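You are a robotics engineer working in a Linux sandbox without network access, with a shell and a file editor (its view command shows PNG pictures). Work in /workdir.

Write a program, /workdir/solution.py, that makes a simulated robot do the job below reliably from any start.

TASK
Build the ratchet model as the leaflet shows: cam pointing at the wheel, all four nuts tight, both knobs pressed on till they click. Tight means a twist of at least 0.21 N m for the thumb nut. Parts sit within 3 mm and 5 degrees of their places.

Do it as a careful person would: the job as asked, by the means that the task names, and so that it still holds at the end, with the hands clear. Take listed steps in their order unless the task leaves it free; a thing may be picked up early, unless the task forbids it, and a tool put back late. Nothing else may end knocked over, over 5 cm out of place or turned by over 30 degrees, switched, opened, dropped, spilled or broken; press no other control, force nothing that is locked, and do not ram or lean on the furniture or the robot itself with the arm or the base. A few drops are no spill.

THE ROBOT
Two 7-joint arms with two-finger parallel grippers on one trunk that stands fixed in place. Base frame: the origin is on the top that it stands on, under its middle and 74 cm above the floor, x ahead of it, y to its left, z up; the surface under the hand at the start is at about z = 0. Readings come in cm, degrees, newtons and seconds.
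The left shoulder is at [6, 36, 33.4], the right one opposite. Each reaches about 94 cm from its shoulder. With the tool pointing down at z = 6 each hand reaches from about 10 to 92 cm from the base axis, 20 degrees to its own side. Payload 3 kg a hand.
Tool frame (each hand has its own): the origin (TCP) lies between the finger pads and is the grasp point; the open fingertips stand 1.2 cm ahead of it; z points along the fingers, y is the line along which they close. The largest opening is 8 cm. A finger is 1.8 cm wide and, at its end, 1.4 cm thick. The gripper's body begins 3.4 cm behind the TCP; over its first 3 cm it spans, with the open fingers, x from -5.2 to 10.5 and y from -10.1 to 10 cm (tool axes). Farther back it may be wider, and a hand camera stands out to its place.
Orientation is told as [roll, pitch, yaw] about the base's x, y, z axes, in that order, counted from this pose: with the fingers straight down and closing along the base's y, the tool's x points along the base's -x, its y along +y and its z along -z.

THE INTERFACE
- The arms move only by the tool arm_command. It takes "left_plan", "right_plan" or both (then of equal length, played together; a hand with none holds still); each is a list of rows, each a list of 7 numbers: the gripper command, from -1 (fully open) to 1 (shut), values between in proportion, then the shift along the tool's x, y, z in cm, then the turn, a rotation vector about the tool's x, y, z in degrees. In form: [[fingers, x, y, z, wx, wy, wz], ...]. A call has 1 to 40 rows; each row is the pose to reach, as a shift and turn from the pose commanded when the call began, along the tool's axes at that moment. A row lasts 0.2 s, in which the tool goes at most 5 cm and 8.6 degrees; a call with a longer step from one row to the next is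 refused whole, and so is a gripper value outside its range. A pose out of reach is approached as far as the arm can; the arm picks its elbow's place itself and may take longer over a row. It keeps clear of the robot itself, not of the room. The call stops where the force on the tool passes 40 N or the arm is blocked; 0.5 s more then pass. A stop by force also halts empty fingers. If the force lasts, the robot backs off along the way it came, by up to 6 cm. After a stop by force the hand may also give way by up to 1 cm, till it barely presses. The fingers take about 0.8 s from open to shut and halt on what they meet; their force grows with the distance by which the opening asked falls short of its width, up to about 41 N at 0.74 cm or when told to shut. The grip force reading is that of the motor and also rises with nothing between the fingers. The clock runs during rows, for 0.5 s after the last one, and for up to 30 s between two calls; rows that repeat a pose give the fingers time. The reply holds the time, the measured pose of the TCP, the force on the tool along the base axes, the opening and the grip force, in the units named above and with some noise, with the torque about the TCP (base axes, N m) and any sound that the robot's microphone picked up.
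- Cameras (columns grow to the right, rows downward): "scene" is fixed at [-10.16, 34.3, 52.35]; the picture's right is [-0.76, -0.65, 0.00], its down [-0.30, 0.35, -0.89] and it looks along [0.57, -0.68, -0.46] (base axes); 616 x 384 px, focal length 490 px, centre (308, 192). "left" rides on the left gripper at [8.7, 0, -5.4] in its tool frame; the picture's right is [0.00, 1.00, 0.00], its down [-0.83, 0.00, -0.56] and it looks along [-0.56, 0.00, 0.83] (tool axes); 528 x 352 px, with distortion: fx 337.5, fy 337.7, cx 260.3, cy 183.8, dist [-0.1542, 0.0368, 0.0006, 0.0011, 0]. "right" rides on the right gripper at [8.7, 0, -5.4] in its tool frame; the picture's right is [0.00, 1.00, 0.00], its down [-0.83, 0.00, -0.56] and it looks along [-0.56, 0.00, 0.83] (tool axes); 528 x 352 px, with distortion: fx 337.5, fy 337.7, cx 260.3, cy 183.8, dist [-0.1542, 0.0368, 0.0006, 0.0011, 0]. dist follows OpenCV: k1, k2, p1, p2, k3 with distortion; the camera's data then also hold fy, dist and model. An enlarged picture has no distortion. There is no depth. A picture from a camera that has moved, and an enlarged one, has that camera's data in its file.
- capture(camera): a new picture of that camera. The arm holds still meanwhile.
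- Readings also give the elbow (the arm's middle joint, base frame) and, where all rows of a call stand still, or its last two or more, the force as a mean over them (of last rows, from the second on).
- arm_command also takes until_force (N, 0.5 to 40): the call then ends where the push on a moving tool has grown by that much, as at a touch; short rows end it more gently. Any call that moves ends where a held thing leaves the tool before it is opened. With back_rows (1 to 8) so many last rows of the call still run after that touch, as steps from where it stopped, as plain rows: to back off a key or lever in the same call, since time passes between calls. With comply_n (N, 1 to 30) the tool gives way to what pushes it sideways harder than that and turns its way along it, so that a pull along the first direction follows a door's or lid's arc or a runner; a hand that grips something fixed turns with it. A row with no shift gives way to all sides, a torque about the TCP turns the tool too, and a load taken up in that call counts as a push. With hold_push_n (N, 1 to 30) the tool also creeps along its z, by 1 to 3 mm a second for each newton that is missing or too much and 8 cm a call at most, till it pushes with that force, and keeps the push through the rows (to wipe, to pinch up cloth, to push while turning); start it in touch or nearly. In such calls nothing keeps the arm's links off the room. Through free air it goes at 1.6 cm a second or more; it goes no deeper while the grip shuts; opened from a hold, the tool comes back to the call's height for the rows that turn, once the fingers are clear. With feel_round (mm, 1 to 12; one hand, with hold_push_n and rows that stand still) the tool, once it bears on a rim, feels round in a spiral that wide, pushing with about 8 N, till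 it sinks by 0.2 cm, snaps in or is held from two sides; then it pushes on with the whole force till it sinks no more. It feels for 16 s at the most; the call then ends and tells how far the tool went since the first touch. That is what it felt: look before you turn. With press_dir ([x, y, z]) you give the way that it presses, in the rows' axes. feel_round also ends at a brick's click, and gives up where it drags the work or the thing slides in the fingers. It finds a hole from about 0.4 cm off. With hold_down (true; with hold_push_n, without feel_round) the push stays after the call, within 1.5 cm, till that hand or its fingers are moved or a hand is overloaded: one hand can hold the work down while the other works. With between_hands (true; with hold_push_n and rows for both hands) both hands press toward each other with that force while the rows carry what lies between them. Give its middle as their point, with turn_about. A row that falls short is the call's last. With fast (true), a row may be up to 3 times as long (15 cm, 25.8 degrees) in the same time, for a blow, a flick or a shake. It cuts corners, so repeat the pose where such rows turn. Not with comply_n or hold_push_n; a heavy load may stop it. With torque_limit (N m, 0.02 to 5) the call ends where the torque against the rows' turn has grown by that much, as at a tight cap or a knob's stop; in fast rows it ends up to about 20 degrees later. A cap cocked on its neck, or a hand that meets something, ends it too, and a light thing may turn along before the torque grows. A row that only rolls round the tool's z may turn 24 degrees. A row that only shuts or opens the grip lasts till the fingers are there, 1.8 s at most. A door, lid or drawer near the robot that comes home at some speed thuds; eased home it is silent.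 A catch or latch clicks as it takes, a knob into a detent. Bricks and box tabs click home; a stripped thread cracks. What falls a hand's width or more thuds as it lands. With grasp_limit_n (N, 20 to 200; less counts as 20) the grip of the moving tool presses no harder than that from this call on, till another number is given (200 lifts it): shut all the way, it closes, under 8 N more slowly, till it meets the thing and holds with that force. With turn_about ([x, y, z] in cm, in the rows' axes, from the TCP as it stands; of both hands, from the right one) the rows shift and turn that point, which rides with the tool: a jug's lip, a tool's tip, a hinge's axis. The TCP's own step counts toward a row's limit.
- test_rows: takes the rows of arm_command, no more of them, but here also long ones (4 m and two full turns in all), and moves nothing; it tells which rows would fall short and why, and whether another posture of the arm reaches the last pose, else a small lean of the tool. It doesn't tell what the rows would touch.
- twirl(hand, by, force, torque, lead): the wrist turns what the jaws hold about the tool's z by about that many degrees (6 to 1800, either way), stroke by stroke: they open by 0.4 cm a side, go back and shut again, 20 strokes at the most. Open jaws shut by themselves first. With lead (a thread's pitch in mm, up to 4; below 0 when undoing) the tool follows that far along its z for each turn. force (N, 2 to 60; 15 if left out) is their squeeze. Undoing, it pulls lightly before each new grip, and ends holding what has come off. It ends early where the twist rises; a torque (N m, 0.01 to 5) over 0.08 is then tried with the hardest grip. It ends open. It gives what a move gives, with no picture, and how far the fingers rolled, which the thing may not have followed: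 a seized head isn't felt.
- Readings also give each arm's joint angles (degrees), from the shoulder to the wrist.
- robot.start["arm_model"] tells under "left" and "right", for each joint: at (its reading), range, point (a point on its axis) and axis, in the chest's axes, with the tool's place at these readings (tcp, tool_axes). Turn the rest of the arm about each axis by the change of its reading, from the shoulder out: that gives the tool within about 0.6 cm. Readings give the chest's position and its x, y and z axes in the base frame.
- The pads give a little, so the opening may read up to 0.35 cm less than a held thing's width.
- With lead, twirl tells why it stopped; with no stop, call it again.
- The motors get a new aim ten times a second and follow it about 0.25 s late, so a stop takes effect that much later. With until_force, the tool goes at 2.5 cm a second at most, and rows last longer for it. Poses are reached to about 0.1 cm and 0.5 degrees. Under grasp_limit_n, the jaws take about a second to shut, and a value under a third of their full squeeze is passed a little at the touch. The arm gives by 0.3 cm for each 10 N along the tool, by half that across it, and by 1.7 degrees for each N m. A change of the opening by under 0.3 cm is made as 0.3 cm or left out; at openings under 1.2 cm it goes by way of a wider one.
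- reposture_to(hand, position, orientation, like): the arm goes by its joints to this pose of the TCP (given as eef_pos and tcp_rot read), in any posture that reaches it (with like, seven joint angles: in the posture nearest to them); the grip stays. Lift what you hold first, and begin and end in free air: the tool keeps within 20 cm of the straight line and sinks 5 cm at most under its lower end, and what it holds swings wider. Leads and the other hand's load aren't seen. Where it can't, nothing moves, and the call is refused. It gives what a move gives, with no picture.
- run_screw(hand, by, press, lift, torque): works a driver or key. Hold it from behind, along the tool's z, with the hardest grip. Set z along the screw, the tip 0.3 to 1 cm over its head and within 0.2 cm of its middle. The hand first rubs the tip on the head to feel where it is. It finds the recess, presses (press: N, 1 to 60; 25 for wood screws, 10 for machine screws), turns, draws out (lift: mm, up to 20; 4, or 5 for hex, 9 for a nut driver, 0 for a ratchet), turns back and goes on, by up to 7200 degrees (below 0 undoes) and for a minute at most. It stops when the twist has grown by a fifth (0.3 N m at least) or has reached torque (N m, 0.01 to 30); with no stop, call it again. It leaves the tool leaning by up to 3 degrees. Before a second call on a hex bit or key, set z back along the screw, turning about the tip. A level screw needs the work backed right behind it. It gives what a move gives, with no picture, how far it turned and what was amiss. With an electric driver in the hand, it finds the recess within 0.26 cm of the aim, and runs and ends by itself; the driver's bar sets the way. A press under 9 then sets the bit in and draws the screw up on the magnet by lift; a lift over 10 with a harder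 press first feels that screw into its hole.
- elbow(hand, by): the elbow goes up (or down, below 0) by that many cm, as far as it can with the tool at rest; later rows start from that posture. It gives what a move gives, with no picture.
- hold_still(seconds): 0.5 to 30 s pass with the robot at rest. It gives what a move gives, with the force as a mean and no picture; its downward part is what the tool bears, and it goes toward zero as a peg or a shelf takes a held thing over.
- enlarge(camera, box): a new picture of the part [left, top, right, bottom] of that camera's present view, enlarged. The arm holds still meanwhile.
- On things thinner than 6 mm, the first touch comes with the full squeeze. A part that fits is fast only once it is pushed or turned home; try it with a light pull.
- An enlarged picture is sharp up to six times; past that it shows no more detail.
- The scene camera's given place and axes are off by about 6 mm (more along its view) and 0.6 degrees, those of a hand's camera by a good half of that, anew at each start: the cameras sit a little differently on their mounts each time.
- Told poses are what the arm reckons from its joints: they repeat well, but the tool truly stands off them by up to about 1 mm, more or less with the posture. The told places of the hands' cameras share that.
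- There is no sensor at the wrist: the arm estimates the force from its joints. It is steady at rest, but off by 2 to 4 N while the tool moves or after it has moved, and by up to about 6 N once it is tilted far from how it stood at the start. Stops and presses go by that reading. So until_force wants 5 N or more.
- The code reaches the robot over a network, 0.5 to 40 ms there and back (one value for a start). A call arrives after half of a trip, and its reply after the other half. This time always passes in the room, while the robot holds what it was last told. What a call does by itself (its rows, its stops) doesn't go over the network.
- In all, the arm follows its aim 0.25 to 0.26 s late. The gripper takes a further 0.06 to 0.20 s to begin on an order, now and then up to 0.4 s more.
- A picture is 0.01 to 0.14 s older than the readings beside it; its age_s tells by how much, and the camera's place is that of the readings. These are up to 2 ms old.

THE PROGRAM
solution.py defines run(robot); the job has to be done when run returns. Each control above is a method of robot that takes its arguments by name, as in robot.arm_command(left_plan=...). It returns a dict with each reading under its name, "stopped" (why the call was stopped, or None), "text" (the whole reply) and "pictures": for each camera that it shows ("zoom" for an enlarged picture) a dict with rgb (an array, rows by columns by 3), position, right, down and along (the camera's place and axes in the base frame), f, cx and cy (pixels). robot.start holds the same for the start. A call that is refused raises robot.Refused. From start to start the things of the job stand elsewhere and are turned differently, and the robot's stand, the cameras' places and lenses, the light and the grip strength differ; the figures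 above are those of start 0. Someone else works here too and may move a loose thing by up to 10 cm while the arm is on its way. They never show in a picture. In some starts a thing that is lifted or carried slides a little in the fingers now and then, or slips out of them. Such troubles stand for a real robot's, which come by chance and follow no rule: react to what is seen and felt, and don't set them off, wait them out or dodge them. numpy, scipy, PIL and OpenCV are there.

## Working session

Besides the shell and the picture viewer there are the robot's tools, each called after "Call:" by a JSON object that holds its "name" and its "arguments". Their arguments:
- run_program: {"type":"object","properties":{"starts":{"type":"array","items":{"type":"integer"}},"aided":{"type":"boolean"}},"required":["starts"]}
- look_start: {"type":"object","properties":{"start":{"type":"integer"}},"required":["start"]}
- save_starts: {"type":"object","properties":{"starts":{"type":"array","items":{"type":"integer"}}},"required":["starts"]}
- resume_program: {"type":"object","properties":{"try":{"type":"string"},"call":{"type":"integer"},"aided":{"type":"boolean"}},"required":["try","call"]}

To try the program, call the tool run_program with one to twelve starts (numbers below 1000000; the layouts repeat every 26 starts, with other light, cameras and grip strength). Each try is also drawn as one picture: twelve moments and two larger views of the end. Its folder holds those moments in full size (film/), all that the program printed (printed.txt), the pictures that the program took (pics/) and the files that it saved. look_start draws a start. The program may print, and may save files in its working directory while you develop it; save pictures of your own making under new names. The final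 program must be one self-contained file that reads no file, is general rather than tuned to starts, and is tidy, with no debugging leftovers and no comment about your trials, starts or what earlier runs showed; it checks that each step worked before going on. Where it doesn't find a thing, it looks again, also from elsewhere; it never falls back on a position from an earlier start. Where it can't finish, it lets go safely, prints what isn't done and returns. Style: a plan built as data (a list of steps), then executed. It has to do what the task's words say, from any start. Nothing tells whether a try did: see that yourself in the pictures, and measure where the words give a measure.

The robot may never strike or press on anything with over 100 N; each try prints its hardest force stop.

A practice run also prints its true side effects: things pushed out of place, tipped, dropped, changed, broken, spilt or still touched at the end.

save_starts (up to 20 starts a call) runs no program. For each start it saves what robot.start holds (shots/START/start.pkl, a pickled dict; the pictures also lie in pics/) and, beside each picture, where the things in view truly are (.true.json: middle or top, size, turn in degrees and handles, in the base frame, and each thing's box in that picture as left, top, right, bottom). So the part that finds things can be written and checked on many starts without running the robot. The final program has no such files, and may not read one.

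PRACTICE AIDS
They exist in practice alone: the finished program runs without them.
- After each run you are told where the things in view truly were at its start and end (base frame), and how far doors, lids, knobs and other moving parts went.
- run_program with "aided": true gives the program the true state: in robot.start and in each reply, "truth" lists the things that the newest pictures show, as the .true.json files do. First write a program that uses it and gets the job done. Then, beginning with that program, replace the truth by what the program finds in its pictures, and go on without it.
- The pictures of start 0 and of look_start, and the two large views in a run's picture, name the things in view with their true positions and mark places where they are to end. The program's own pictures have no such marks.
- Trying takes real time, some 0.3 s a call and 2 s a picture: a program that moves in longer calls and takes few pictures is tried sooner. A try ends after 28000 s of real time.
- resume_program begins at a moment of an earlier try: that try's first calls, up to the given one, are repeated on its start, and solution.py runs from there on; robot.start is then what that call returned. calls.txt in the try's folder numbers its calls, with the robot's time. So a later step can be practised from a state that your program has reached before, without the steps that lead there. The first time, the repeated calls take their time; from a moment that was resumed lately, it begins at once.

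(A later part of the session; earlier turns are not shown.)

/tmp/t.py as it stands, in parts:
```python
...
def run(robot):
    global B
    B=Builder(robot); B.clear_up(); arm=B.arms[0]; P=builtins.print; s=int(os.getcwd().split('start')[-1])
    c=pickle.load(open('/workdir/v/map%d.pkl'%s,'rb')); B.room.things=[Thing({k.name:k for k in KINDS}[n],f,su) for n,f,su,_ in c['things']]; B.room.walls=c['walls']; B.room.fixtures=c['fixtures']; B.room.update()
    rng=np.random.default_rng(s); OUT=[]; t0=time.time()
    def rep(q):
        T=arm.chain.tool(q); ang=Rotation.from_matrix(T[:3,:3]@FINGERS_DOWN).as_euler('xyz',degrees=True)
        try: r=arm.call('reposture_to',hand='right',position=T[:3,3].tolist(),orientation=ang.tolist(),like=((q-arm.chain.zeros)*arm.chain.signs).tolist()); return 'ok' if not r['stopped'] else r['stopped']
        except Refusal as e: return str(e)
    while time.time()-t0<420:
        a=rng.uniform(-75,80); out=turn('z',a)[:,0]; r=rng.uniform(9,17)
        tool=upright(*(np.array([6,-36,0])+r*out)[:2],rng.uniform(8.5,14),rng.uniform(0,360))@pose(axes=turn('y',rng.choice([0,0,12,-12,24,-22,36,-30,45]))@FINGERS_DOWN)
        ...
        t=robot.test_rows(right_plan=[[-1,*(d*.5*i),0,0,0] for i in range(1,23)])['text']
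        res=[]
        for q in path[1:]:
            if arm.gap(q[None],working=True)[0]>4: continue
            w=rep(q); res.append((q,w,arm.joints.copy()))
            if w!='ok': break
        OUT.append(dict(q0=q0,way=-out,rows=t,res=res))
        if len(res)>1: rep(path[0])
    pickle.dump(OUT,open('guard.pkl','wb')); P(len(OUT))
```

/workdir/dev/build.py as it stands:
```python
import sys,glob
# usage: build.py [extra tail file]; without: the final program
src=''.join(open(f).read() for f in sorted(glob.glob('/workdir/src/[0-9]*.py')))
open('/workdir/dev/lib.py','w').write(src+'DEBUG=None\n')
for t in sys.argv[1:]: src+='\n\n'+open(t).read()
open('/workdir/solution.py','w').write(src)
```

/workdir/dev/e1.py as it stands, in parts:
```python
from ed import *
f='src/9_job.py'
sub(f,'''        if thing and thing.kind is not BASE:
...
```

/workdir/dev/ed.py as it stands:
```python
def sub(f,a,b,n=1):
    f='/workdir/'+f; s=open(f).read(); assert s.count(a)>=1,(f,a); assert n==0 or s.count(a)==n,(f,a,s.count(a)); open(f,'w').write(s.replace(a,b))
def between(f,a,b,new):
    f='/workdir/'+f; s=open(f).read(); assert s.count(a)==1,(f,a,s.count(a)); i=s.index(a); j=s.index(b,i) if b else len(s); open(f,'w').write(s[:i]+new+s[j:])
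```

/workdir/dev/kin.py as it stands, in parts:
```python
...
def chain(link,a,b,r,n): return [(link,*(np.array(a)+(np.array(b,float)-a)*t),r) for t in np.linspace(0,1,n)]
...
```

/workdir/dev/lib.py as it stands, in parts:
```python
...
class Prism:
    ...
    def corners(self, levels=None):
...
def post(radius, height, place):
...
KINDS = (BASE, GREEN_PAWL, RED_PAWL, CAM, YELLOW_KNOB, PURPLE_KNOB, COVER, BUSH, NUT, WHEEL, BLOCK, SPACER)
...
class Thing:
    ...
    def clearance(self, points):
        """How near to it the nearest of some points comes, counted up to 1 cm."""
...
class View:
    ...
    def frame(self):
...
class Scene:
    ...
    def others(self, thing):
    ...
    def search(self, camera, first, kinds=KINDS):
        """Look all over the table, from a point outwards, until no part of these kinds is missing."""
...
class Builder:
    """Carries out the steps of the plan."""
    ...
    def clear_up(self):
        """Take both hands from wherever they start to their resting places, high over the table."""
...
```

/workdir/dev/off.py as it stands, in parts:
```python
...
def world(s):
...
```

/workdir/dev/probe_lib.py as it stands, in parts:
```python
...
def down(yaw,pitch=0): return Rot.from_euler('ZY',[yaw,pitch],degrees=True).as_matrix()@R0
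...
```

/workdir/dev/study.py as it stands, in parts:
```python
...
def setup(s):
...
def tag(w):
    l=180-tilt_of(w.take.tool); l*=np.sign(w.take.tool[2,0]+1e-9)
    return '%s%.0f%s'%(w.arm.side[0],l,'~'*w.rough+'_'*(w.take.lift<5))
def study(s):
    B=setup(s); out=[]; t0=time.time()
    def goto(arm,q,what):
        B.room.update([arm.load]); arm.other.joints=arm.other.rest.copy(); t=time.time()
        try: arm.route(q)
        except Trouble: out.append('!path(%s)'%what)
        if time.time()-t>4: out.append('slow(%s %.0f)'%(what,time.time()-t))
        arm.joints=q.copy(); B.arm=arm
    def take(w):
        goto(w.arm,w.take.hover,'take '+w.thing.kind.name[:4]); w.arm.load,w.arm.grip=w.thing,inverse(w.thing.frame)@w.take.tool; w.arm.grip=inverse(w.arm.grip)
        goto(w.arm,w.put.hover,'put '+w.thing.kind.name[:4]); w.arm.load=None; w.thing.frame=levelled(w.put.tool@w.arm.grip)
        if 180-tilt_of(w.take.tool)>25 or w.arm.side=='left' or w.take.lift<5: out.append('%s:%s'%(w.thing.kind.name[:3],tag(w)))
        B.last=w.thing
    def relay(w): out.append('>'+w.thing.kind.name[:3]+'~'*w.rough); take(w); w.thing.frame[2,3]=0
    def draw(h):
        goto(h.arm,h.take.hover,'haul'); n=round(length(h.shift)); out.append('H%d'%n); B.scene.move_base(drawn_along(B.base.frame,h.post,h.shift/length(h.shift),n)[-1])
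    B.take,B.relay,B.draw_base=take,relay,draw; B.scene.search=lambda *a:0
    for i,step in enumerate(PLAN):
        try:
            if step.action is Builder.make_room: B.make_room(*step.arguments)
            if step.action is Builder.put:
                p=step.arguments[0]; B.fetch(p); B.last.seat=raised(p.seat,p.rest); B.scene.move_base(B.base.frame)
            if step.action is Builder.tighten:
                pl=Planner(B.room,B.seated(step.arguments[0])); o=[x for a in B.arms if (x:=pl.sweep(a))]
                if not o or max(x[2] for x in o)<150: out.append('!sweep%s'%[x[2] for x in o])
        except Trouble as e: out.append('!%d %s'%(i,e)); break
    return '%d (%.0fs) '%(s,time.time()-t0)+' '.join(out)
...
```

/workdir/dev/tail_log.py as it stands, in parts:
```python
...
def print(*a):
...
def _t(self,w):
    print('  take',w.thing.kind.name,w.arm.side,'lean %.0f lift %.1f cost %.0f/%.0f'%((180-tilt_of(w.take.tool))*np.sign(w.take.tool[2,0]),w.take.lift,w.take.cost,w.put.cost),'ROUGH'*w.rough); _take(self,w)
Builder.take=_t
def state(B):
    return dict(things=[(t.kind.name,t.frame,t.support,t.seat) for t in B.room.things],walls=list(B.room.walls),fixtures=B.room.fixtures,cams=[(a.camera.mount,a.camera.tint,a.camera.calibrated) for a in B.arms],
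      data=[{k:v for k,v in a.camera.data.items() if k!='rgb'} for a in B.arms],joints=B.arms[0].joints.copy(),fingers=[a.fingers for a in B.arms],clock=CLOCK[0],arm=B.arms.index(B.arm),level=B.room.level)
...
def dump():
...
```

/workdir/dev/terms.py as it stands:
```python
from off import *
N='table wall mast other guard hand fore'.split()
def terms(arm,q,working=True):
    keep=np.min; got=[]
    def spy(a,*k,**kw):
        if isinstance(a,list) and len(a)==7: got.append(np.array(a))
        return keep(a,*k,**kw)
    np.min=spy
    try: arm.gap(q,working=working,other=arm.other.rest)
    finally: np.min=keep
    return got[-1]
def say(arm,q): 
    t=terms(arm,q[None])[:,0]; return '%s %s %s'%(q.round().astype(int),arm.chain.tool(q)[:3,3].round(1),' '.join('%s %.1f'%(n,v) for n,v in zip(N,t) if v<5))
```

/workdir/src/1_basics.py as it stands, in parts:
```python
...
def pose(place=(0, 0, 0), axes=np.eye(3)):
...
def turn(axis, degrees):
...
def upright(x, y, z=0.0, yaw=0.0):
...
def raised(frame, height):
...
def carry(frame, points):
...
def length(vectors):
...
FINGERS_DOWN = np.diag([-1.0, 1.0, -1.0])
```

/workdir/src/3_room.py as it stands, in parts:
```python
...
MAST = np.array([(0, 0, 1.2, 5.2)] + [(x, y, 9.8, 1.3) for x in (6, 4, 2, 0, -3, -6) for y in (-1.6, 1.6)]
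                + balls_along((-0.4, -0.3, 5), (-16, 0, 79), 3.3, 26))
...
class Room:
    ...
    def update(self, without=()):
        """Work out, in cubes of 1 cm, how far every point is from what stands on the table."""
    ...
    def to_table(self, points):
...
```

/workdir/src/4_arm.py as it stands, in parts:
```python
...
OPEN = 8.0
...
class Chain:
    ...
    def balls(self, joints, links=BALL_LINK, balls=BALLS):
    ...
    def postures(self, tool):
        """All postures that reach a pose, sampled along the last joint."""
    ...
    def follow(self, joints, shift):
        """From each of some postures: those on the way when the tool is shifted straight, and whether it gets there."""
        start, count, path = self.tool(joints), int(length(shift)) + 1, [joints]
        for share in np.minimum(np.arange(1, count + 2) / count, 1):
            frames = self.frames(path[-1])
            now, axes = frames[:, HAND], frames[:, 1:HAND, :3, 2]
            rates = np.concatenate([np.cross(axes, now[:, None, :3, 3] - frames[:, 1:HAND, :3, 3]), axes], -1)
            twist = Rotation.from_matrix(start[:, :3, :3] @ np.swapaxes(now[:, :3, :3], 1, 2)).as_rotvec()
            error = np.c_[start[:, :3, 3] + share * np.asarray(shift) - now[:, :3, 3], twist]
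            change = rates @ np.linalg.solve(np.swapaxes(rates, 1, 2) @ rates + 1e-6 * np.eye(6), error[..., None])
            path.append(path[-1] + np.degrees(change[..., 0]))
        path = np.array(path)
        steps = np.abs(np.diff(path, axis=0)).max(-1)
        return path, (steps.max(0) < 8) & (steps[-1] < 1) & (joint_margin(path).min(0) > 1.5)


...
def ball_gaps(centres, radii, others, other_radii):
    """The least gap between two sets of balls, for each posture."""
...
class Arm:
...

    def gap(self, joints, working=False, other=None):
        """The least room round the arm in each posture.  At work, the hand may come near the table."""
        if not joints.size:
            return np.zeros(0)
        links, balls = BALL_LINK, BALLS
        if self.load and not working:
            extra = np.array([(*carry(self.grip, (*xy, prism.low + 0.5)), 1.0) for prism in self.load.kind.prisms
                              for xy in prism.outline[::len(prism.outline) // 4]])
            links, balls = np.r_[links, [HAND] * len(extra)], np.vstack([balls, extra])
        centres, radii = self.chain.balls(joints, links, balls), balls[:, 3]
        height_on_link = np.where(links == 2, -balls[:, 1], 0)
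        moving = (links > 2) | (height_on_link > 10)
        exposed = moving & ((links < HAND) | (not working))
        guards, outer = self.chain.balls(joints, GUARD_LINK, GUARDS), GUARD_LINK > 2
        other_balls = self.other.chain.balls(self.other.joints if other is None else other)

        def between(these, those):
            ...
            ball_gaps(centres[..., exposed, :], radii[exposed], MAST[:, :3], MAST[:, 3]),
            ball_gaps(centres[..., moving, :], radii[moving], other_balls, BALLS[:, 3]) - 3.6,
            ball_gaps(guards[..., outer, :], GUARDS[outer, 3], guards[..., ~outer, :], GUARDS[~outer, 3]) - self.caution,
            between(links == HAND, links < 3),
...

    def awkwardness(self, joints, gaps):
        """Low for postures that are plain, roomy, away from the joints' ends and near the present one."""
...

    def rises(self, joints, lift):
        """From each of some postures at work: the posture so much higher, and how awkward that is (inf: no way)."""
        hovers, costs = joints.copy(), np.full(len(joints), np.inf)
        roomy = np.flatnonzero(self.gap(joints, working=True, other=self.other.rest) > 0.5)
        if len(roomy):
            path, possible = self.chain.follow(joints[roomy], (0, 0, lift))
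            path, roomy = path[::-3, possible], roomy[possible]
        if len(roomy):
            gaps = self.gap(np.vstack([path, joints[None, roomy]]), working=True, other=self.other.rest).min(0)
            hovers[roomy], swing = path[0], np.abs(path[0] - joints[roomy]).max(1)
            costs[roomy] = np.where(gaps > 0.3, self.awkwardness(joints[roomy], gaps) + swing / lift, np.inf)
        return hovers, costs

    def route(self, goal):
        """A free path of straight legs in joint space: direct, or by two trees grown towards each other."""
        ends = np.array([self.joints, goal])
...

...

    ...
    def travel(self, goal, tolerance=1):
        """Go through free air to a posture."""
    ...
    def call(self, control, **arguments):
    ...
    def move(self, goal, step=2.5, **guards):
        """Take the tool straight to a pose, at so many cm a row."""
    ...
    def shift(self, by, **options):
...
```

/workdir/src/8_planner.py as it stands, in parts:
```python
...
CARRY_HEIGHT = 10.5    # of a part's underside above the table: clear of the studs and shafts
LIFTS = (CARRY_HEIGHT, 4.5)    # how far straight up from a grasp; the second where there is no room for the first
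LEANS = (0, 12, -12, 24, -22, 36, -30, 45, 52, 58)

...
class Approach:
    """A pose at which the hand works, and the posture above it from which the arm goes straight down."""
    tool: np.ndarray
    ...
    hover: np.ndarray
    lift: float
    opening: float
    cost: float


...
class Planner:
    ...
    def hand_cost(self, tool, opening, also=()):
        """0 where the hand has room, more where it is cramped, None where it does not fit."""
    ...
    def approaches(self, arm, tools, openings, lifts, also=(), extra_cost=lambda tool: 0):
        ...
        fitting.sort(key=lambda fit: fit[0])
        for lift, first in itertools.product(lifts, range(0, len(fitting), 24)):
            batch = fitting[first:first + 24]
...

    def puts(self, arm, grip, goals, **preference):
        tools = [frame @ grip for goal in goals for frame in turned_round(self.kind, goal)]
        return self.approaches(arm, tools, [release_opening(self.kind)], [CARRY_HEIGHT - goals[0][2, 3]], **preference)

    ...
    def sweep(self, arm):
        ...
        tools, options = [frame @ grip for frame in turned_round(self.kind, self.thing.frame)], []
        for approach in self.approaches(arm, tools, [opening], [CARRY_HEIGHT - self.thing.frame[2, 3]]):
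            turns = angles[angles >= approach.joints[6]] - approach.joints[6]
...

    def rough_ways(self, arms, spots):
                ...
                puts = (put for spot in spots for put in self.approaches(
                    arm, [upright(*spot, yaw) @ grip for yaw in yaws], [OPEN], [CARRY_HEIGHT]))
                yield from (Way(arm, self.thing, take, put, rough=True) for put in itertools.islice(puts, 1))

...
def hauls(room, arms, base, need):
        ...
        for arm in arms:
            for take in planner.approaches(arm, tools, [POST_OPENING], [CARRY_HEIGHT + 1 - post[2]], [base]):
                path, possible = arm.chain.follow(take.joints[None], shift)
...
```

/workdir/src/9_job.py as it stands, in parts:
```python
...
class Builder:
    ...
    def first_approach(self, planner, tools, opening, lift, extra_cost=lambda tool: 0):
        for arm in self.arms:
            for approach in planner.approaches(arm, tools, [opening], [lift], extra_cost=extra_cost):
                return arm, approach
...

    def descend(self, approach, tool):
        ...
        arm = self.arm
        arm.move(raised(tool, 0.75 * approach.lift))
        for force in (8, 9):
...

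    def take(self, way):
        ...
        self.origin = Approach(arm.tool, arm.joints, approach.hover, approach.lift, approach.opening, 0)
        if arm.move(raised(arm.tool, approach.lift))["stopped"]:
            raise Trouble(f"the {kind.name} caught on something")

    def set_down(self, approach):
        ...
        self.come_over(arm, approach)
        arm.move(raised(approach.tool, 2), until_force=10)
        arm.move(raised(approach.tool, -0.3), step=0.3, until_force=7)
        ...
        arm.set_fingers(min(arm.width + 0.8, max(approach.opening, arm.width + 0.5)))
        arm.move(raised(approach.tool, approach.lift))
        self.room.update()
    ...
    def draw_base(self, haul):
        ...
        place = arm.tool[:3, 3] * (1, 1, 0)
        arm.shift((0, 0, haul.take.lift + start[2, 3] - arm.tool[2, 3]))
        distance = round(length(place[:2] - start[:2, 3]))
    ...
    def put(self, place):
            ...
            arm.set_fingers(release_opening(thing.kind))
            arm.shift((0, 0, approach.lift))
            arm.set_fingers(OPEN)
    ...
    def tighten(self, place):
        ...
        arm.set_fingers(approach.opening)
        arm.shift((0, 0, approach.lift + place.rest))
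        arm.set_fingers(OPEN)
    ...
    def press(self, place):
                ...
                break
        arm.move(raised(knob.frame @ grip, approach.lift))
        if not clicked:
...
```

```bash
cd /workdir/dev; cat > tail_p.py <<'E'
def run(robot):
    global B
    B=Builder(robot); B.clear_up(); arm=B.arms[1]; P=builtins.print; s=int(os.getcwd().split('start')[-1])
    c=pickle.load(open('/workdir/v/map%d.pkl'%s,'rb')); B.room.things=[Thing({k.name:k for k in KINDS}[n],f,su) for n,f,su,_ in c['things']]; B.room.walls=c['walls']; B.room.fixtures=c['fixtures']; B.room.update()
    rng=np.random.default_rng(s); OUT=[]; t0=time.time()
    def rep(q):
        T=arm.chain.tool(q); ang=Rotation.from_matrix(T[:3,:3]@FINGERS_DOWN).as_euler('xyz',degrees=True)
        try: r=arm.call('reposture_to',hand='left',position=T[:3,3].tolist(),orientation=ang.tolist(),like=((q-arm.chain.zeros)*arm.chain.signs).tolist()); return 'ok' if not r['stopped'] else r['stopped']
        except Refusal as e: return str(e)
    while time.time()-t0<300:
        a=rng.uniform(-50,70); out=turn('z',a)[:,0]; r=rng.uniform(9,13)
        tool=upright(*(np.array([6,-36,0])+r*out)[:2],rng.uniform(9.5,14),rng.uniform(0,360))@pose(axes=turn('y',rng.choice([0,0,12,-12,24,-22,36,-30,45]))@FINGERS_DOWN)
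        safe=pose(11*out)@tool; Q=arm.chain.postures(safe)
        if not len(Q): continue
        Q=Q[arm.gap(Q)>2.6]
        if not len(Q): continue
        path,ok=arm.chain.follow(Q,-11*out)
        if not ok.any(): continue
        path=path[:,ok]; k=np.argmin(arm.awkwardness(path[0],4+0*path[0,:,0])+rng.uniform(0,10,path.shape[1])); path=path[:,k]
        try: arm.travel(path[0])
        except Trouble as e: OUT.append(dict(travel=str(e),q=path[0])); continue
        q0=arm.joints.copy(); d=arm.tool[:3,:3].T@-out; tests=[]
        for dz in (0,2-arm.tool[2,3]):
            dn=arm.tool[2,:3]*dz
            tests.append((dz,robot.test_rows(left_plan=[[-1,*(dn+d*.5*i),0,0,0] for i in range(0,30)])['text']))
        res=[]
        for q in path[1:]:
            C=arm.chain.balls(q); O=arm.other.chain.balls(arm.other.joints); g=ball_gaps(C,BALLS[:,3],O,BALLS[:,3])
            if g>6: continue
            if g<0.3 or (arm.room.to_table(C[BALL_LINK>2])-BALLS[BALL_LINK>2,3]).min()<.5 or ball_gaps(C[BALL_LINK>2],BALLS[BALL_LINK>2,3],MAST[:,:3],MAST[:,3])<1: break
            w=rep(q); res.append((q,w,arm.joints.copy()))
            if w!='ok': break
        OUT.append(dict(q0=q0,way=-out,tests=tests,res=res,other=arm.other.joints.copy()))
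        if len(res)>0: rep(path[0])
    pickle.dump(OUT,open('guard.pkl','wb')); P(len(OUT))
E
cat tail_log.py tail_p.py > /tmp/t.py; python3 build.py /tmp/t.py
```

```text
(no output)
```

Call:
{"name": "run_program", "arguments": {"starts": [4,0]}}

```text
start 4: the program ran to its end; ended at 853 s after 959 calls; force stops 0; side effects: none; picture: runs/055_start4/film.png
truly, at the start (base frame, cm): ratchet model base middle [32.5, -52.0, 3.7], turned -90.0 degrees; wide bronze bush middle [20.2, -50.5, 0.5], turned -37.0 degrees; toothed ratchet wheel middle [26.4, -29.3, 2.5], turned -162.0 degrees; green model pawl middle [14.0, -56.1, 1.1], turned -18.0 degrees; red model pawl middle [17.2, -67.0, 1.1], turned -139.0 degrees; yellow selector cam middle [24.9, -17.5, 2.9], turned 125.0 degrees; black spring block middle [30.6, -78.5, 1.1], turned 15.0 degrees; black spring block middle [16.1, -74.2, 1.1], turned -32.0 degrees; cover spacer middle [36.7, -65.3, 1.9], turned -30.0 degrees; cover spacer middle [17.3, -80.8, 1.9], turned -102.0 degrees; cover spacer middle [46.3, -65.7, 1.9], turned -147.0 degrees; cover spacer middle [25.3, -69.6, 1.9], turned -145.0 degrees; clear model cover middle [42.0, -23.5, 1.2], turned -89.0 degrees; thumb nut middle [39.6, -70.8, 0.8], turned -134.0 degrees; thumb nut middle [52.4, -76.5, 0.8], turned -79.0 degrees; thumb nut middle [46.6, -70.8, 0.8], turned 132.0 degrees
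truly, at the end (base frame, cm): ratchet model base middle [32.5, -52.0, 3.7], turned -90.0 degrees; wide bronze bush middle [20.2, -50.5, 0.5], turned -37.0 degrees; toothed ratchet wheel middle [26.4, -29.3, 2.5], turned -162.0 degrees; yellow selector cam middle [24.9, -17.5, 2.9], turned 125.0 degrees; black spring block middle [30.6, -78.5, 1.1], turned 15.0 degrees; cover spacer middle [36.7, -65.3, 1.9], turned -30.0 degrees; cover spacer middle [46.3, -65.7, 1.9], turned -147.0 degrees; cover spacer middle [25.3, -69.6, 1.9], turned -145.0 degrees; clear model cover middle [42.0, -23.5, 1.2], turned -89.0 degrees; thumb nut middle [39.6, -70.8, 0.8], turned -134.0 degrees; thumb nut middle [52.4, -76.5, 0.8], turned -79.0 degrees; thumb nut middle [46.6, -70.8, 0.8], turned 132.0 degrees; thumb nut middle [38.3, -76.7, 0.8], turned -8.0 degrees; big purple knob middle [48.9, -42.5, 1.6], turned -87.0 degrees; small yellow knob middle [48.8, -53.3, 1.1], turned -95.0 degrees; display sign middle [35.0, -7.0, 6.0], turned 0.0 degrees
130

start 0: the program ran to its end; ended at 881 s after 967 calls; force stops 0; side effects: none; picture: runs/055_start0/film.png
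truly, at the start (base frame, cm): ratchet model base middle [33.4, -42.2, 3.7], turned -89.0 degrees; wide bronze bush middle [19.8, -37.3, 0.5], turned -49.0 degrees; toothed ratchet wheel middle [27.8, -16.1, 2.5], turned 102.0 degrees; green model pawl middle [27.2, -77.3, 1.1], turned 55.0 degrees; red model pawl middle [33.8, -71.2, 1.1], turned -111.0 degrees; yellow selector cam middle [12.8, -13.1, 2.9], turned -138.0 degrees; black spring block middle [55.3, -72.3, 1.1], turned 177.0 degrees; black spring block middle [47.4, -42.3, 1.1], turned 41.0 degrees; cover spacer middle [22.4, -54.4, 1.9], turned 57.0 degrees; cover spacer middle [63.8, -71.9, 1.9], turned -97.0 degrees; cover spacer middle [11.2, -66.9, 1.9], turned 141.0 degrees; cover spacer middle [22.0, -73.1, 1.9], turned 87.0 degrees; clear model cover middle [42.5, -17.0, 1.2], turned -90.0 degrees; thumb nut middle [29.7, -57.6, 0.8], turned 49.0 degrees; thumb nut middle [42.6, -64.1, 0.8], turned -23.0 degrees; thumb nut middle [33.8, -63.1, 0.8], turned -111.0 degrees
truly, at the end (base frame, cm): ratchet model base middle [33.4, -42.2, 3.7], turned -89.0 degrees; wide bronze bush middle [19.8, -37.3, 0.5], turned -49.0 degrees; toothed ratchet wheel middle [27.8, -16.1, 2.5], turned 102.0 degrees; green model pawl middle [27.2, -77.3, 1.1], turned 55.0 degrees; red model pawl middle [33.8, -71.2, 1.1], turned -111.0 degrees; yellow selector cam middle [12.8, -13.1, 2.9], turned -138.0 degrees; black spring block middle [55.3, -72.3, 1.1], turned 177.0 degrees; black spring block middle [47.4, -42.3, 1.1], turned 41.0 degrees; cover spacer middle [22.4, -54.4, 1.9], turned 57.0 degrees; cover spacer middle [63.8, -71.9, 1.9], turned -97.0 degrees; clear model cover middle [42.5, -17.0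, 1.2], turned -90.0 degrees; thumb nut middle [29.7, -57.6, 0.8], turned 49.0 degrees; thumb nut middle [42.6, -64.1, 0.8], turned -23.0 degrees; thumb nut middle [33.8, -63.1, 0.8], turned -111.0 degrees; thumb nut middle [43.2, -78.5, 0.8], turned -104.0 degrees; big purple knob middle [47.3, -33.8, 1.6], turned -83.0 degrees
115
```

```bash
cd /workdir/dev; export OMP_NUM_THREADS=1 OPENBLAS_NUM_THREADS=1; cat > guard2.py <<'E'
from terms import *
import collections
O=[]
for s in (0,4): O+=pickle.load(open('/workdir/runs/055_start%d/guard.pkl'%s,'rb'))
print(collections.Counter(o['travel'][:60] for o in O if 'travel' in o))
O=[o for o in O if 'tests' in o]
room,cams=world(0); arm=cams['left'].arm; room.fixtures*=0; room.update(); room.walls=[(np.array([0,1.]),-200)]
def gaps(q,o):
    C=arm.chain.balls(q); D=arm.other.chain.balls(o); G=length(C[:,None]-D)-BALLS[:,3,None]-BALLS[:,3]; i,j=np.unravel_index(G.argmin(),G.shape)
    C=arm.chain.balls(q,GUARD_LINK,GUARDS); D=arm.other.chain.balls(o,GUARD_LINK,GUARDS); H=length(C[:,None]-D)-GUARDS[:,3,None]-GUARDS[:,3]; k,l=np.unravel_index(H.argmin(),H.shape)
    return G.min(),H.min(),GUARD_LINK[k],GUARD_LINK[l],ball_gaps(arm.chain.balls(q),BALLS[:,3],MAST[:,:3],MAST[:,3])
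why=collections.defaultdict(list); R=[]; OK=[]
for o in O:
    for dz,t in o['tests']:
        m=re.search(r'\(row (\d+): ([^;]*); short by ([\d.]+)',t)
        if m:
            d=(int(m[1])-1)*.5-float(m[3]); q=o['q0']
            if dz: q=arm.chain.follow(q[None],(0,0,dz))[0][-1,0]
            p,ok=arm.chain.follow(q[None],o['way']*max(d,.01))
            if ok[0] and d>0: why[m[2],dz<0].append(gaps(p[-1,0],o['other']))
    r=o['res']
    if len(r)>1 and r[-1][1]!='ok': R.append(gaps((r[-2][0]+r[-1][0])/2,o['other']))
    elif r and r[-1][1]=='ok': OK.append(gaps(r[-1][0],o['other']))
for k,v in list(why.items())+[('rep refused',R),('rep ok',OK)]:
    v=np.array(v); print(k,len(v))
    if len(v):
      for p in sorted(set(map(tuple,v[:,2:4]))):
        s=(v[:,2:4]==p).all(1); print('    ',p,s.sum(),'balls',np.percentile(v[s,0],[0,25,50,75,100]).round(1),'guard',np.percentile(v[s,1],[0,25,50,75,100]).round(1))
print(O[0]['tests'][0][1][:400])
E
python3 guard2.py | sed 's/np.float64//g'
```

```text
Counter({'reposture_to was refused: it found no way there; nothing mov': 14, 'no free path': 2})
('the arm would meet the other arm', False) 100
     ((5.0), (2.0)) 2 balls [-4.5 -4.4 -4.4 -4.3 -4.2] guard [-3.  -2.9 -2.9 -2.8 -2.8]
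     ((7.0), (1.0)) 3 balls [1.9 2.  2.1 2.7 3.2] guard [1.8 1.9 2.  2.4 2.9]
     ((8.0), (0.0)) 66 balls [-1.1  0.6  1.4  3.6  6.5] guard [-2.9 -1.3 -0.1  0.7  3.7]
     ((8.0), (1.0)) 29 balls [-0.8  0.2  0.7  1.2  4.3] guard [-1.4 -0.1  0.2  0.6  4.8]
('the arm would meet the other arm', np.True_) 25
     ((7.0), (1.0)) 3 balls [1.1 1.1 1.1 1.4 1.7] guard [-0.4  0.1  0.6  0.9  1.2]
     ((8.0), (0.0)) 22 balls [2.3 3.  3.3 3.4 4.6] guard [-1.1 -0.1  0.4  0.8  2.5]
("the arm would meet the robot's body", np.True_) 194
     ((7.0), (0.0)) 2 balls [1.1 1.1 1.2 1.2 1.2] guard [0.9 1.  1.1 1.2 1.3]
     ((7.0), (1.0)) 6 balls [0.1 1.  1.3 1.6 2.4] guard [-1.2 -1.  -0.7 -0.5  1.8]
     ((8.0), (0.0)) 186 balls [1.1 3.  3.3 3.6 4.2] guard [-2.2  0.1  0.4  0.9  2.5]
("the arm would meet the robot's body", False) 128
     ((5.0), (2.0)) 1 balls [1.2 1.2 1.2 1.2 1.2] guard [-1.3 -1.3 -1.3 -1.3 -1.3]
     ((8.0), (0.0)) 126 balls [-0.1  2.   3.2  3.8  4.8] guard [-2.8 -1.4 -0.2  0.2  1.4]
     ((8.0), (1.0)) 1 balls [1.9 1.9 1.9 1.9 1.9] guard [-0.5 -0.5 -0.5 -0.5 -0.5]
rep refused 161
     ((5.0), (2.0)) 1 balls [1.5 1.5 1.5 1.5 1.5] guard [-1.1 -1.1 -1.1 -1.1 -1.1]
     ((8.0), (0.0)) 145 balls [0.7 3.1 3.8 4.6 5.5] guard [-3.2 -0.3  0.3  1.2  5.2]
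     ((8.0), (1.0)) 15 balls [1.1 1.7 3.4 4.4 5.4] guard [-0.9  1.3  3.3  3.9  5.3]
rep ok 15
     ((5.0), (2.0)) 2 balls [0.7 0.8 1.  1.2 1.3] guard [1.  1.1 1.2 1.3 1.5]
     ((7.0), (2.0)) 1 balls [0.7 0.7 0.7 0.7 0.7] guard [1.3 1.3 1.3 1.3 1.3]
     ((8.0), (0.0)) 7 balls [0.4 0.5 0.9 1.  1.3] guard [-2.1 -0.1  0.1  0.7  1.2]
     ((8.0), (1.0)) 5 balls [0.6 0.6 0.7 0.8 1.1] guard [1.2 1.4 1.7 1.8 1.8]
left hand would fall short: row 14, 15, 16, 17, 18, 19, 20, 21, 22, 23, 24, 25, 26, 27, 28, 29, 30 (row 14: the arm would meet the other arm; short by 0.5 cm and 0.0 degrees; no clear posture reaches the last pose from here)
```

```bash
cd /workdir/dev; export OMP_NUM_THREADS=1 OPENBLAS_NUM_THREADS=1; cat >> guard2.py <<'E'
print('----')
def more(q,o):
    T=arm.chain.tool(q); p=T[:3,3]-(6,-36,0); az=np.degrees(np.arctan2(p[1],p[0])); out=np.r_[p[:2]/length(p[:2]),0]
    C=arm.chain.balls(q); M=length(C[:,None]-MAST[:,:3])-BALLS[:,3,None]-MAST[:,3]; M[BALL_LINK<3]=99; i,j=np.unravel_index(M.argmin(),M.shape)
    C=arm.chain.balls(q,GUARD_LINK,GUARDS); D=arm.other.chain.balls(o,GUARD_LINK,GUARDS); H=length(C[:,None]-D)-GUARDS[:,3,None]-GUARDS[:,3]; k,l=np.unravel_index(H.argmin(),H.shape)
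    return 'g %.1f az %.0f r %.1f z %.1f in-tool %s ball %s vs %d %s mast %.1f L%d'%(H.min(),az,length(p[:2]),p[2],(-out@T[:3,:3]).round(1),GUARDS[k,:3].round(0),GUARD_LINK[l],GUARDS[l,:3].round(0),M.min(),BALL_LINK[i])
rows=[]
for o in O:
    r=o['res']
    if len(r)>1 and r[-1][1]!='ok':
        q=(r[-2][0]+r[-1][0])/2; g=gaps(q,o['other'])[1]
        if g>2.2 or g<-1.5: rows.append((g,more(q,o['other'])))
rows.sort()
for g,t in rows[::2]: print(t)
print(collections.Counter(o['res'][-1][1][:70] for o in O if o['res']))
E
python3 guard2.py | sed -n '/----/,$p'
```

```text
----
g -3.2 az 3 r 12.0 z 10.8 in-tool [-0.8 -0.3  0.5] ball [-2. -5.  1.] vs 0 [ 1.  1. 12.] mast 11.8 L4
g -2.5 az 54 r 14.1 z 10.8 in-tool [-0.7 -0.7  0.3] ball [-2. -5.  1.] vs 0 [ 1.  1. 12.] mast 5.6 L5
g -2.4 az 49 r 14.3 z 13.9 in-tool [-0.7 -0.7  0.3] ball [-2. -5.  1.] vs 0 [ 1.  1. 12.] mast 6.7 L5
g -2.1 az 9 r 13.0 z 10.7 in-tool [-0.8 -0.3  0.5] ball [-2. -5.  1.] vs 0 [ 1.  1. 12.] mast 3.6 L4
g -1.7 az 53 r 15.6 z 13.3 in-tool [-0.5 -0.9  0.1] ball [-2. -5.  1.] vs 0 [ 1.  1. 12.] mast 9.4 L4
g -1.6 az 7 r 17.0 z 13.5 in-tool [ 0. -1. -0.] ball [ 0. -8. -6.] vs 0 [ 1.  1. 12.] mast 15.0 L4
g -1.5 az 10 r 13.5 z 12.8 in-tool [-0.7  0.5  0.4] ball [-1.  4.  1.] vs 0 [ 1.  1. 12.] mast 12.7 L4
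g 2.2 az 7 r 18.1 z 11.2 in-tool [ 0.7 -0.7  0.1] ball [ 0. -8. -6.] vs 0 [ 1.  1. 12.] mast 10.7 L4
g 2.3 az -2 r 17.1 z 13.3 in-tool [0.6 0.7 0.3] ball [-1.  4.  1.] vs 0 [ 1.  1. 12.] mast 7.5 L4
g 2.4 az 15 r 17.0 z 11.5 in-tool [ 0.9 -0.4  0.2] ball [11. -1. -8.] vs 1 [ -1.  -1. -15.] mast 12.3 L4
g 2.4 az 0 r 22.2 z 13.2 in-tool [ 0.1 -1.  -0.1] ball [ 0. -8. -6.] vs 0 [ 1.  1. 12.] mast 10.0 L4
g 2.5 az 38 r 18.8 z 13.7 in-tool [-0.8 -0.6  0. ] ball [-2. -5.  1.] vs 0 [ 1.  1. 12.] mast 12.8 L4
g 2.9 az 33 r 18.6 z 12.4 in-tool [-0.9 -0.5  0. ] ball [-2. -5.  1.] vs 0 [ 1.  1. 12.] mast 13.4 L4
g 3.0 az -29 r 21.2 z 11.9 in-tool [-0.7  0.7 -0.3] ball [ 0.  7. -6.] vs 0 [ 1.  1. 12.] mast 11.1 L4
g 3.3 az 28 r 17.9 z 12.6 in-tool [ 0.9 -0.4  0.2] ball [11. -1. -8.] vs 1 [ -1.  -1. -15.] mast 14.4 L4
g 3.3 az 10 r 18.4 z 11.5 in-tool [0.9 0.2 0.2] ball [11. -1. -8.] vs 1 [ -1.  -1. -15.] mast 8.4 L4
g 3.7 az 22 r 18.1 z 10.8 in-tool [0.9 0.4 0.2] ball [11. -1. -8.] vs 1 [ -1.  -1. -15.] mast 12.8 L4
g 3.9 az -0 r 17.7 z 13.7 in-tool [ 0.8 -0.5  0.2] ball [11. -1. -8.] vs 1 [ -1.  -1. -12.] mast 8.5 L4
g 4.3 az 25 r 21.3 z 13.6 in-tool [ 0.9 -0.4  0. ] ball [11. -1. -8.] vs 1 [ -1.  -1. -15.] mast 11.0 L4
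g 5.2 az 31 r 21.2 z 10.7 in-tool [-0.9 -0.4 -0.2] ball [ 0. -8. -6.] vs 0 [ 1.  1. 12.] mast 14.4 L4
Counter({'reposture_to was refused: it found no way there; nothing moved': 214, 'ok': 15})
```

```bash
cd /workdir/dev; cat > /tmp/e.py <<'E'
import sys; sys.path.insert(0,'/workdir/dev')
from ed import *
A='src/4_arm.py'
sub(A,'int(length(shift)) + 1, [joints]','int(length(shift).max()) + 1, [joints]')
sub(A,'''        guards, outer = self.chain.balls(joints, GUARD_LINK, GUARDS), GUARD_LINK > 2
        other_balls = self.other.chain.balls(self.other.joints if other is None else other)
''','''        other = self.other.joints if other is None else other
        guards, outer = self.chain.balls(joints, GUARD_LINK, GUARDS), GUARD_LINK > 2
        other_balls, other_guards = self.other.chain.balls(other), self.other.chain.balls(other, GUARD_LINK, GUARDS)
''')
sub(A,'''other_balls, BALLS[:, 3]) - 3.6,
''','''other_balls, BALLS[:, 3]) - (1.0 if working else 4.6),
            ball_gaps(guards[..., outer, :], GUARDS[outer, 3], other_guards, GUARDS[:, 3]) - 0.5 - self.caution,
''')
between(A,'    def rises(self','    def route(','''    def rises(self, joints, lift):
        """From each of some postures at work: the posture after a lift into free air, and how awkward that is (inf: no way)."""
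        hovers, costs, lift = joints.copy(), np.full(len(joints), np.inf), np.broadcast_to(lift, (len(joints), 3))
        roomy = np.flatnonzero(self.gap(joints, working=True, other=self.other.rest) > 0.5)
        if len(roomy):
            path, possible = self.chain.follow(joints[roomy], lift[roomy])
            path, roomy = path[::-3, possible], roomy[possible]
        if len(roomy):
            gaps = self.gap(np.vstack([path, joints[None, roomy]]), working=True, other=self.other.rest).min(0)
            free = (gaps > 0.3) & (self.gap(path[0], other=self.other.rest, laden=False) > 0.3)
            hovers[roomy], swing = path[0], np.abs(path[0] - joints[roomy]).max(1) / length(lift[roomy])
            costs[roomy] = np.where(free, self.awkwardness(joints[roomy], gaps) + swing, np.inf)
        return hovers, costs

''')
sub(A,'''    def gap(self, joints, working=False, other=None):''','''    def gap(self, joints, working=False, other=None, laden=True):''')
sub(A,'if self.load and not working:','if self.load and laden and not working:')
P='src/8_planner.py'
sub(P,'''LIFTS = (CARRY_HEIGHT, 4.5)    # how far straight up from a grasp; the second where there is no room for the first
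''','''# ways out from a grasp, as (across the closing line, up); the later ones serve where there is no room for the first
LIFTS = ((0, CARRY_HEIGHT), (6, CARRY_HEIGHT), (-6, CARRY_HEIGHT), (0, 5), (8, 7), (-8, 7))
''')
sub(P,'''    lift: float
    opening''','''    lift: np.ndarray
    opening''')
between(P,'        for lift, first in itertools.product(lifts','    def puts(','''        for (rank, (across, up)), first in itertools.product(enumerate(lifts), range(0, len(fitting), 24)):
            batch = fitting[first:first + 24]
            postures = [arm.chain.postures(tool) for _, _, tool in batch]
            shifts = np.array([across * np.cross(tool[:3, 1], (0, 0, 1)) + (0, 0, up) for _, _, tool in batch])
            joints, which = np.vstack(postures), np.repeat(range(len(batch)), list(map(len, postures)))
            hovers, costs = arm.rises(joints, shifts[which])
            costs = costs + np.array([cost for cost, _, _ in batch])[which] + 8 * rank
            for k in sorted((np.where(which == index, costs, np.inf).argmin() for index in set(which[costs < np.inf])),
                            key=lambda k: costs[k]):
                (_, opening, tool), lift = batch[which[k]], shifts[which[k]]
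                if all(self.hand_cost(pose(share * lift) @ tool, opening, also) is not None
                       and (not across or self.clears(share * lift)) for share in (0.12, 0.25, 0.45, 0.7, 1)):
                    yield Approach(tool, joints[k], hovers[k], lift, opening, costs[k])

    def clears(self, shift):
        """Whether the thing, so shifted, stays clear of the others."""
        points = carry(self.thing.frame, np.vstack([prism.corners() for prism in self.kind.prisms])) + shift
        return all(thing.clearance(points) > 0.4 for thing in self.others)

''')
sub(P,'[CARRY_HEIGHT - goals[0][2, 3]]','[(0, CARRY_HEIGHT - goals[0][2, 3])]')
sub(P,'[CARRY_HEIGHT - self.thing.frame[2, 3]]','[(0, CARRY_HEIGHT - self.thing.frame[2, 3])]')
sub(P,'[OPEN], [CARRY_HEIGHT])','[OPEN], LIFTS[:1])')
sub(P,'[CARRY_HEIGHT + 1 - post[2]]','[(0, CARRY_HEIGHT + 1 - post[2])]')
sub(P,'''    """A pose at which the hand works, and the posture above it from which the arm goes straight down."""''','''    """A pose at which the hand works, and the posture in free air from which the arm goes straight to it."""''')
J='src/9_job.py'
sub(J,'[opening], [lift], extra','[opening], [(0, lift)], extra')
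sub(J,'arm.move(raised(tool, 0.75 * approach.lift))','arm.move(pose(0.75 * approach.lift) @ tool)')
sub(J,'''arm.move(raised(arm.tool, approach.lift))["stopped"]''','''arm.shift(approach.lift)["stopped"]''')
sub(J,'arm.move(raised(approach.tool, 2), until_force=10)','arm.move(pose(0.15 * approach.lift) @ approach.tool, until_force=10)\n        arm.move(raised(approach.tool, 0.6), until_force=10)')
sub(J,'arm.move(raised(approach.tool, approach.lift))','arm.move(pose(approach.lift) @ approach.tool)')
sub(J,'arm.shift((0, 0, haul.take.lift + start[2, 3] - arm.tool[2, 3]))','arm.shift(haul.take.lift + (0, 0, start[2, 3] - arm.tool[2, 3]))')
sub(J,'arm.shift((0, 0, approach.lift))','arm.shift(approach.lift)',2)
sub(J,'arm.shift((0, 0, approach.lift + place.rest))','arm.shift(approach.lift + (0, 0, place.rest))')
sub(J,'arm.move(raised(knob.frame @ grip, approach.lift))','arm.move(pose(approach.lift) @ knob.frame @ grip)')
sub('dev/tail_log.py',"'lean %.0f lift %.1f cost %.0f/%.0f'","'lean %.0f lift %s cost %.0f/%.0f'")
sub('dev/study.py',"'_'*(w.take.lift<5))","'_'*(w.take.lift[2]<8)+'/'*(length(w.take.lift[:2])>1))")
sub('dev/study.py',"or w.take.lift<5:","or w.take.lift[2]<8 or length(w.take.lift[:2])>1:")
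sub('dev/study.py',"[x[2] for x in o])","[int(x[2]) for x in o])")
sub('dev/terms.py',"len(a)==7","len(a)==8"); sub('dev/terms.py',"other guard","other oguard guard")
E
python3 /tmp/e.py; python3 build.py tail_log.py; export OMP_NUM_THREADS=1 OPENBLAS_NUM_THREADS=1; timeout 575 python3 study.py 10 11 14 2 16 18 21 24 0 1 3 5 6 15 17 20
```

```text
multiprocessing.pool.RemoteTraceback: 
"""
Traceback (most recent call last):
  File "/workdir/dev/study.py", line 35, in study
    p=step.arguments[0]; B.fetch(p); B.last.seat=raised(p.seat,p.rest); B.scene.move_base(B.base.frame)
                         ~~~~~~~^^^
  File "/workdir/dev/lib.py", line 1739, in fetch
    return self.take(way)
           ~~~~~~~~~^^^^^
  File "/workdir/dev/study.py", line 25, in take
    if 180-tilt_of(w.take.tool)>25 or w.arm.side=='left' or w.take.lift[2]<8 or length(w.take.lift[:2])>1: out.append('%s:%s'%(w.thing.kind.name[:3],tag(w)))
                                                                                                                                                     ~~~^^^
  File "/workdir/dev/study.py", line 13, in tag
    return '%s%.0f%s'%(w.arm.side[0],l,'~'*w.rough+'_'*(w.take.lift[2]<8)+'/'*(length(w.take.lift[:2])>1))
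                                                   ~~~^^~~~~~~~~~~~~~~~~~
TypeError: can't multiply sequence by non-int of type 'numpy.bool'
"""

The above exception was the direct cause of the following exception:

Traceback (most recent call last):
  File "/workdir/dev/study.py", line 43, in <module>
    for l in Pool(2).imap(study,[int(a) for a in sys.argv[1:]] or range(26)): print(l,flush=True)
             ~~~~~~~~~~~~^^^^^^^^^^^^^^^^^^^^^^^^^^^^^^^^^^^^^^^^^^^^^^^^^^^
TypeError: can't multiply sequence by non-int of type 'numpy.bool'
```

```bash
cd /workdir/dev; sed -i "s/'_'\*(w.take.lift\[2\]<8)+'\/'\*(length(w.take.lift\[:2\])>1))/'_'*int(w.take.lift[2]<8)+'\/'*int(length(w.take.lift[:2])>1))/" study.py; export OMP_NUM_THREADS=1 OPENBLAS_NUM_THREADS=1; timeout 575 python3 study.py 10 11 14 2 16 18 21 24 0 1 3 5 6 15 17 20 2>&1 | tail -30
```

```text
10 (152s) gre:r0/ red:r-12_ cam:r0/ >spr !8 no way was found to bring the spring block to its place
11 (121s) >bus~ bus:r36~/ whe:r0/ >gre~ spr:r45 >spr~ spa:r12_ spa:r0_/ spa:r0_ thu:r0/ >thu thu:r-30
14 (75s) >red~ red:r0~_/ spr:r-30 !8 no way was found to bring the spring block to its place
2 (78s) >pur >bus >thu H11 !path(take gree) slow(take gree 5) !path(put gree) slow(put gree 5) spr:r58 spr:r0/ H5 spa:r12_ spa:r52/ >spa~ !path(take spac) slow(take spac 4) !path(put spac) slow(put spac 5) spa:r0~_ H3 thu:r0/
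16 (76s) >spr~ spr:r-12~_ spa:r0/ spa:r-12/ !path(take spac) !path(put spac) slow(put spac 4) thu:r0_/
18 (46s) >yel >pur H5 bus:r45/ whe:r0/ gre:r0/ cam:r0_ spr:r-12_/ >spr spr:l0 H3 !sweep[82, 81]
21 (61s) bus:r0/ whe:r0_/ >spr spr:r24_ spa:r0/ spa:r-22/ !path(take spac) slow(take spac 5) !path(put spac) slow(put spac 6) spa:r12_ >pur >thu H5
24 (56s) gre:r0/ >red~ !path(take red ) slow(take red  4) !path(put red ) slow(put red  5) red:r0~_ >spr spr:r24_ spa:r-22/ H6
0 (85s) bus:r-12_ gre:r0/ cam:r0/ >spr~ spa:r0/ H2 >thu >yel~
1 (28s) >yel >pur H10 whe:r0_/ spr:r0/ spa:r-22/ H4 !sweep[103, 99]
3 (119s) >gre gre:r45 gre:r0/ >red~ red:r0/ >spr~ spr:r36~_ H9 thu:r0/
5 (53s) H4 bus:r-30/ red:r0/ spr:l0 >spr~ spa:r24_ H7 thu:r0_/
6 (44s) H4 bus:r0_ gre:r0_ red:r-12_ >spr spr:r45/ spr:l0 spa:r12_ >yel H3
```

```bash
cd /workdir/dev; export OMP_NUM_THREADS=1 OPENBLAS_NUM_THREADS=1; python3 - <<'E'
import sys; sys.path.insert(0,'.')
from ed import *
sub('dev/study.py',"except Trouble: out.append('!path(%s)'%what)","except Trouble: out.append('\\n   !path(%s) %s -> %s\\n'%(what,say(arm,arm.joints,False),say(arm,q,False)))")
sub('dev/study.py',"from off import *","from terms import *")
sub('dev/terms.py',"def say(arm,q): ","def say(arm,q,w=True): "); sub('dev/terms.py',"terms(arm,q[None])","terms(arm,q[None],w)")
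E
timeout 500 python3 study.py 2 16 21 24 2>&1 | grep -A0 '!path(take'
```

```text
   !path(take gree) [ -88   13  104 -155  155  211 -155] [ 29.8 -32.9  14.7] guard 3.3 -> [ -33   25    6 -118   -4  143  152] [ 58.7 -63.4  12.4] table 1.4 wall 2.3
--
   !path(take spac) [ -21   10   -1 -142   31  104   63] [ 39.1 -39.6  13.9]  -> [ -64   51   43 -100  -45  132   89] [ 64.9 -64.2   6.9] table 1.6 wall 0.7
--
   !path(take spac) [  26    2   37 -155   17  167    3] [27.   2.9 13.9]  -> [   0   17   -9 -129    4  145   90] [ 59.6 -44.3  13.7] table 2.7 wall 2.1
--
   !path(take spac) [ -27  -22   26 -171 -157  198   36] [ 24.8 -34.1  13.9] guard 2.5 -> [-61  47  30 -97 -42 145 -98] [ 64.9 -75.    8.4] table 1.1 wall 1.3
--
   !path(take red ) [  45   -6    2 -165    1  158  -89] [29.9 -9.9 12.4]  -> [ -27   31   12 -119  -11  149  -79] [ 62.6 -51.6   6.9] table 0.7 wall 1.6
```

```bash
cd /workdir/dev; export OMP_NUM_THREADS=1 OPENBLAS_NUM_THREADS=1; cat > t.py <<'E'
from study import *
B=setup(16); arm=B.arms[0]; print(B.room.walls)
a=np.array([26,2,37,-155,17,167,3.]); b=np.array([0,17,-9,-129,4,145,90.]); print(say(arm,b,False))
for w in (a,arm.rest):
  for s in np.linspace(0,1,11)[:7]: print(say(arm,b+(w-b)*s,False))
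  print()
for k in range(7): print(k,[arm.gap((b+np.eye(7)[k]*d)[None])[0].round(1) for d in (-20,-10,-5,5,10,20)])
print(B.room.fixtures[::8,::8][28:42,18:40].round().astype(int))
E
python3 t.py | sed 's/np.float64//g'
```

```text
[(array([0.02, 1.  ]), (-51.7)), (array([-1.  ,  0.02]), (-73.61283625624496))]
[   0   17   -9 -129    4  145   90] [ 59.3 -44.7  13.3] table 3.0 wall 1.9
[   0   17   -9 -129    4  145   90] [ 59.3 -44.7  13.3] table 3.0 wall 1.9
[   3   16   -4 -132    5  147   81] [ 59.  -37.6  13.2] table -3.5 wall 4.1
[   5   14    0 -134    7  149   73] [ 57.9 -30.7  13.3] table -3.3
[   8   12    5 -137    8  152   64] [ 55.9 -24.3  13.4] table -0.7
[  10   11    9 -139    9  154   55] [ 53.1 -18.3  13.5] table 1.6
[  13   10   14 -142   10  156   46] [ 49.7 -12.9  13.7] table 4.7
[  16    8   19 -145   12  158   38] [45.7 -8.2 13.9] 

[   0   17   -9 -129    4  145   90] [ 59.3 -44.7  13.3] table 3.0 wall 1.9
[   0   11   -8 -126    4  136   86] [ 60.8 -43.5  20.2] table 1.4 wall 1.1
[   0    5   -7 -122    3  128   81] [ 61.3 -42.4  27.4] table 3.3 wall 1.6
[   0   -2   -6 -119    3  120   76] [ 60.7 -41.4  34.7] wall 2.0
[   0   -8   -5 -115    2  111   72] [ 58.8 -40.4  41.9] wall 2.5
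[   0  -14   -4 -112    2  102   68] [ 55.8 -39.5  48.9] wall 3.0
[   0  -20   -4 -109    2   94   63] [ 51.7 -38.6  55.5] wall 3.1

0 [(-14.4), (-6.4), (-2.3), (-2.2), (-3.5), (-3.5)]
1 [(0.7), (0.7), (0.7), (1.8), (-0.8), (-6.4)]
2 [(-15.9), (-6.5), (-2.3), (-2.3), (-3.5), (-3.5)]
3 [(1.0), (2.2), (2.2), (0.4), (-2.4), (-7.4)]
4 [(-1.1), (0.9), (1.4), (2.0), (1.9), (0.5)]
5 [(1.9), (2.1), (2.0), (1.7), (1.4), (-0.2)]
6 [(0.0), (0.9), (1.4), (2.3), (2.6), (1.3)]
[[ 0  0  0  0  0  0  0  0  0  0  0  0  0  0  0  0  0  0  0  0  0  0]
 [ 0  0  0  0  0  0  0  0  0  0  0  0  0  0  0  0  0  0  0  0  0  0]
 [ 0  0  0  0  0  0  0  0  0  0  0  0  0  0  0  0  0  0  0  0  0  0]
 [ 0  0  0  0  0  0  0  0  0  0  0  0  0  0  0  0  0  0  0  0  0  0]
 [ 0  0  0  0  0  0  0  0  0  0  0  0  0  0  0  0  4  4  4  4  4  4]
 [ 0  0  0  0  0  0  0  0  0  0  0  0  0  0  0  0  8  8  8  8  8  8]
 [ 0  0  0  0  0  0  0  0  0  0  0  0  0  0  0  0 13 13 13 12 12 12]
 [ 0  0  0  0  0  0  0  0  0  0  0  0  0  0  0  0 17 17 17 17 17 17]
 [ 0  0  0  0  0  0  0  0  0  0  0  0  0  0  0  0 21 21 21 21 21 21]
 [ 0  0  0  0  0  0  0  0  0  0  0  0  0  0  0  0 26 26 26 26 26 26]
 [ 0  0  0  0  0  0  0  0  0  0  0  0  0  0  0  0 28 28 28 28 28 28]
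 [ 0  0  0  0  0  0  0  0  0  0  0  0  0  0  0  0 28 28 28 28 28 28]
 [ 0  0  0  0  0  0  0  0  0  0  0  0  0  0  0  0 28 28 28 28 28 28]
 [ 0  0  0  0  0  0  0  0  0  0  0  0  0  0  0  0 28 28 28 28 28 28]]
```

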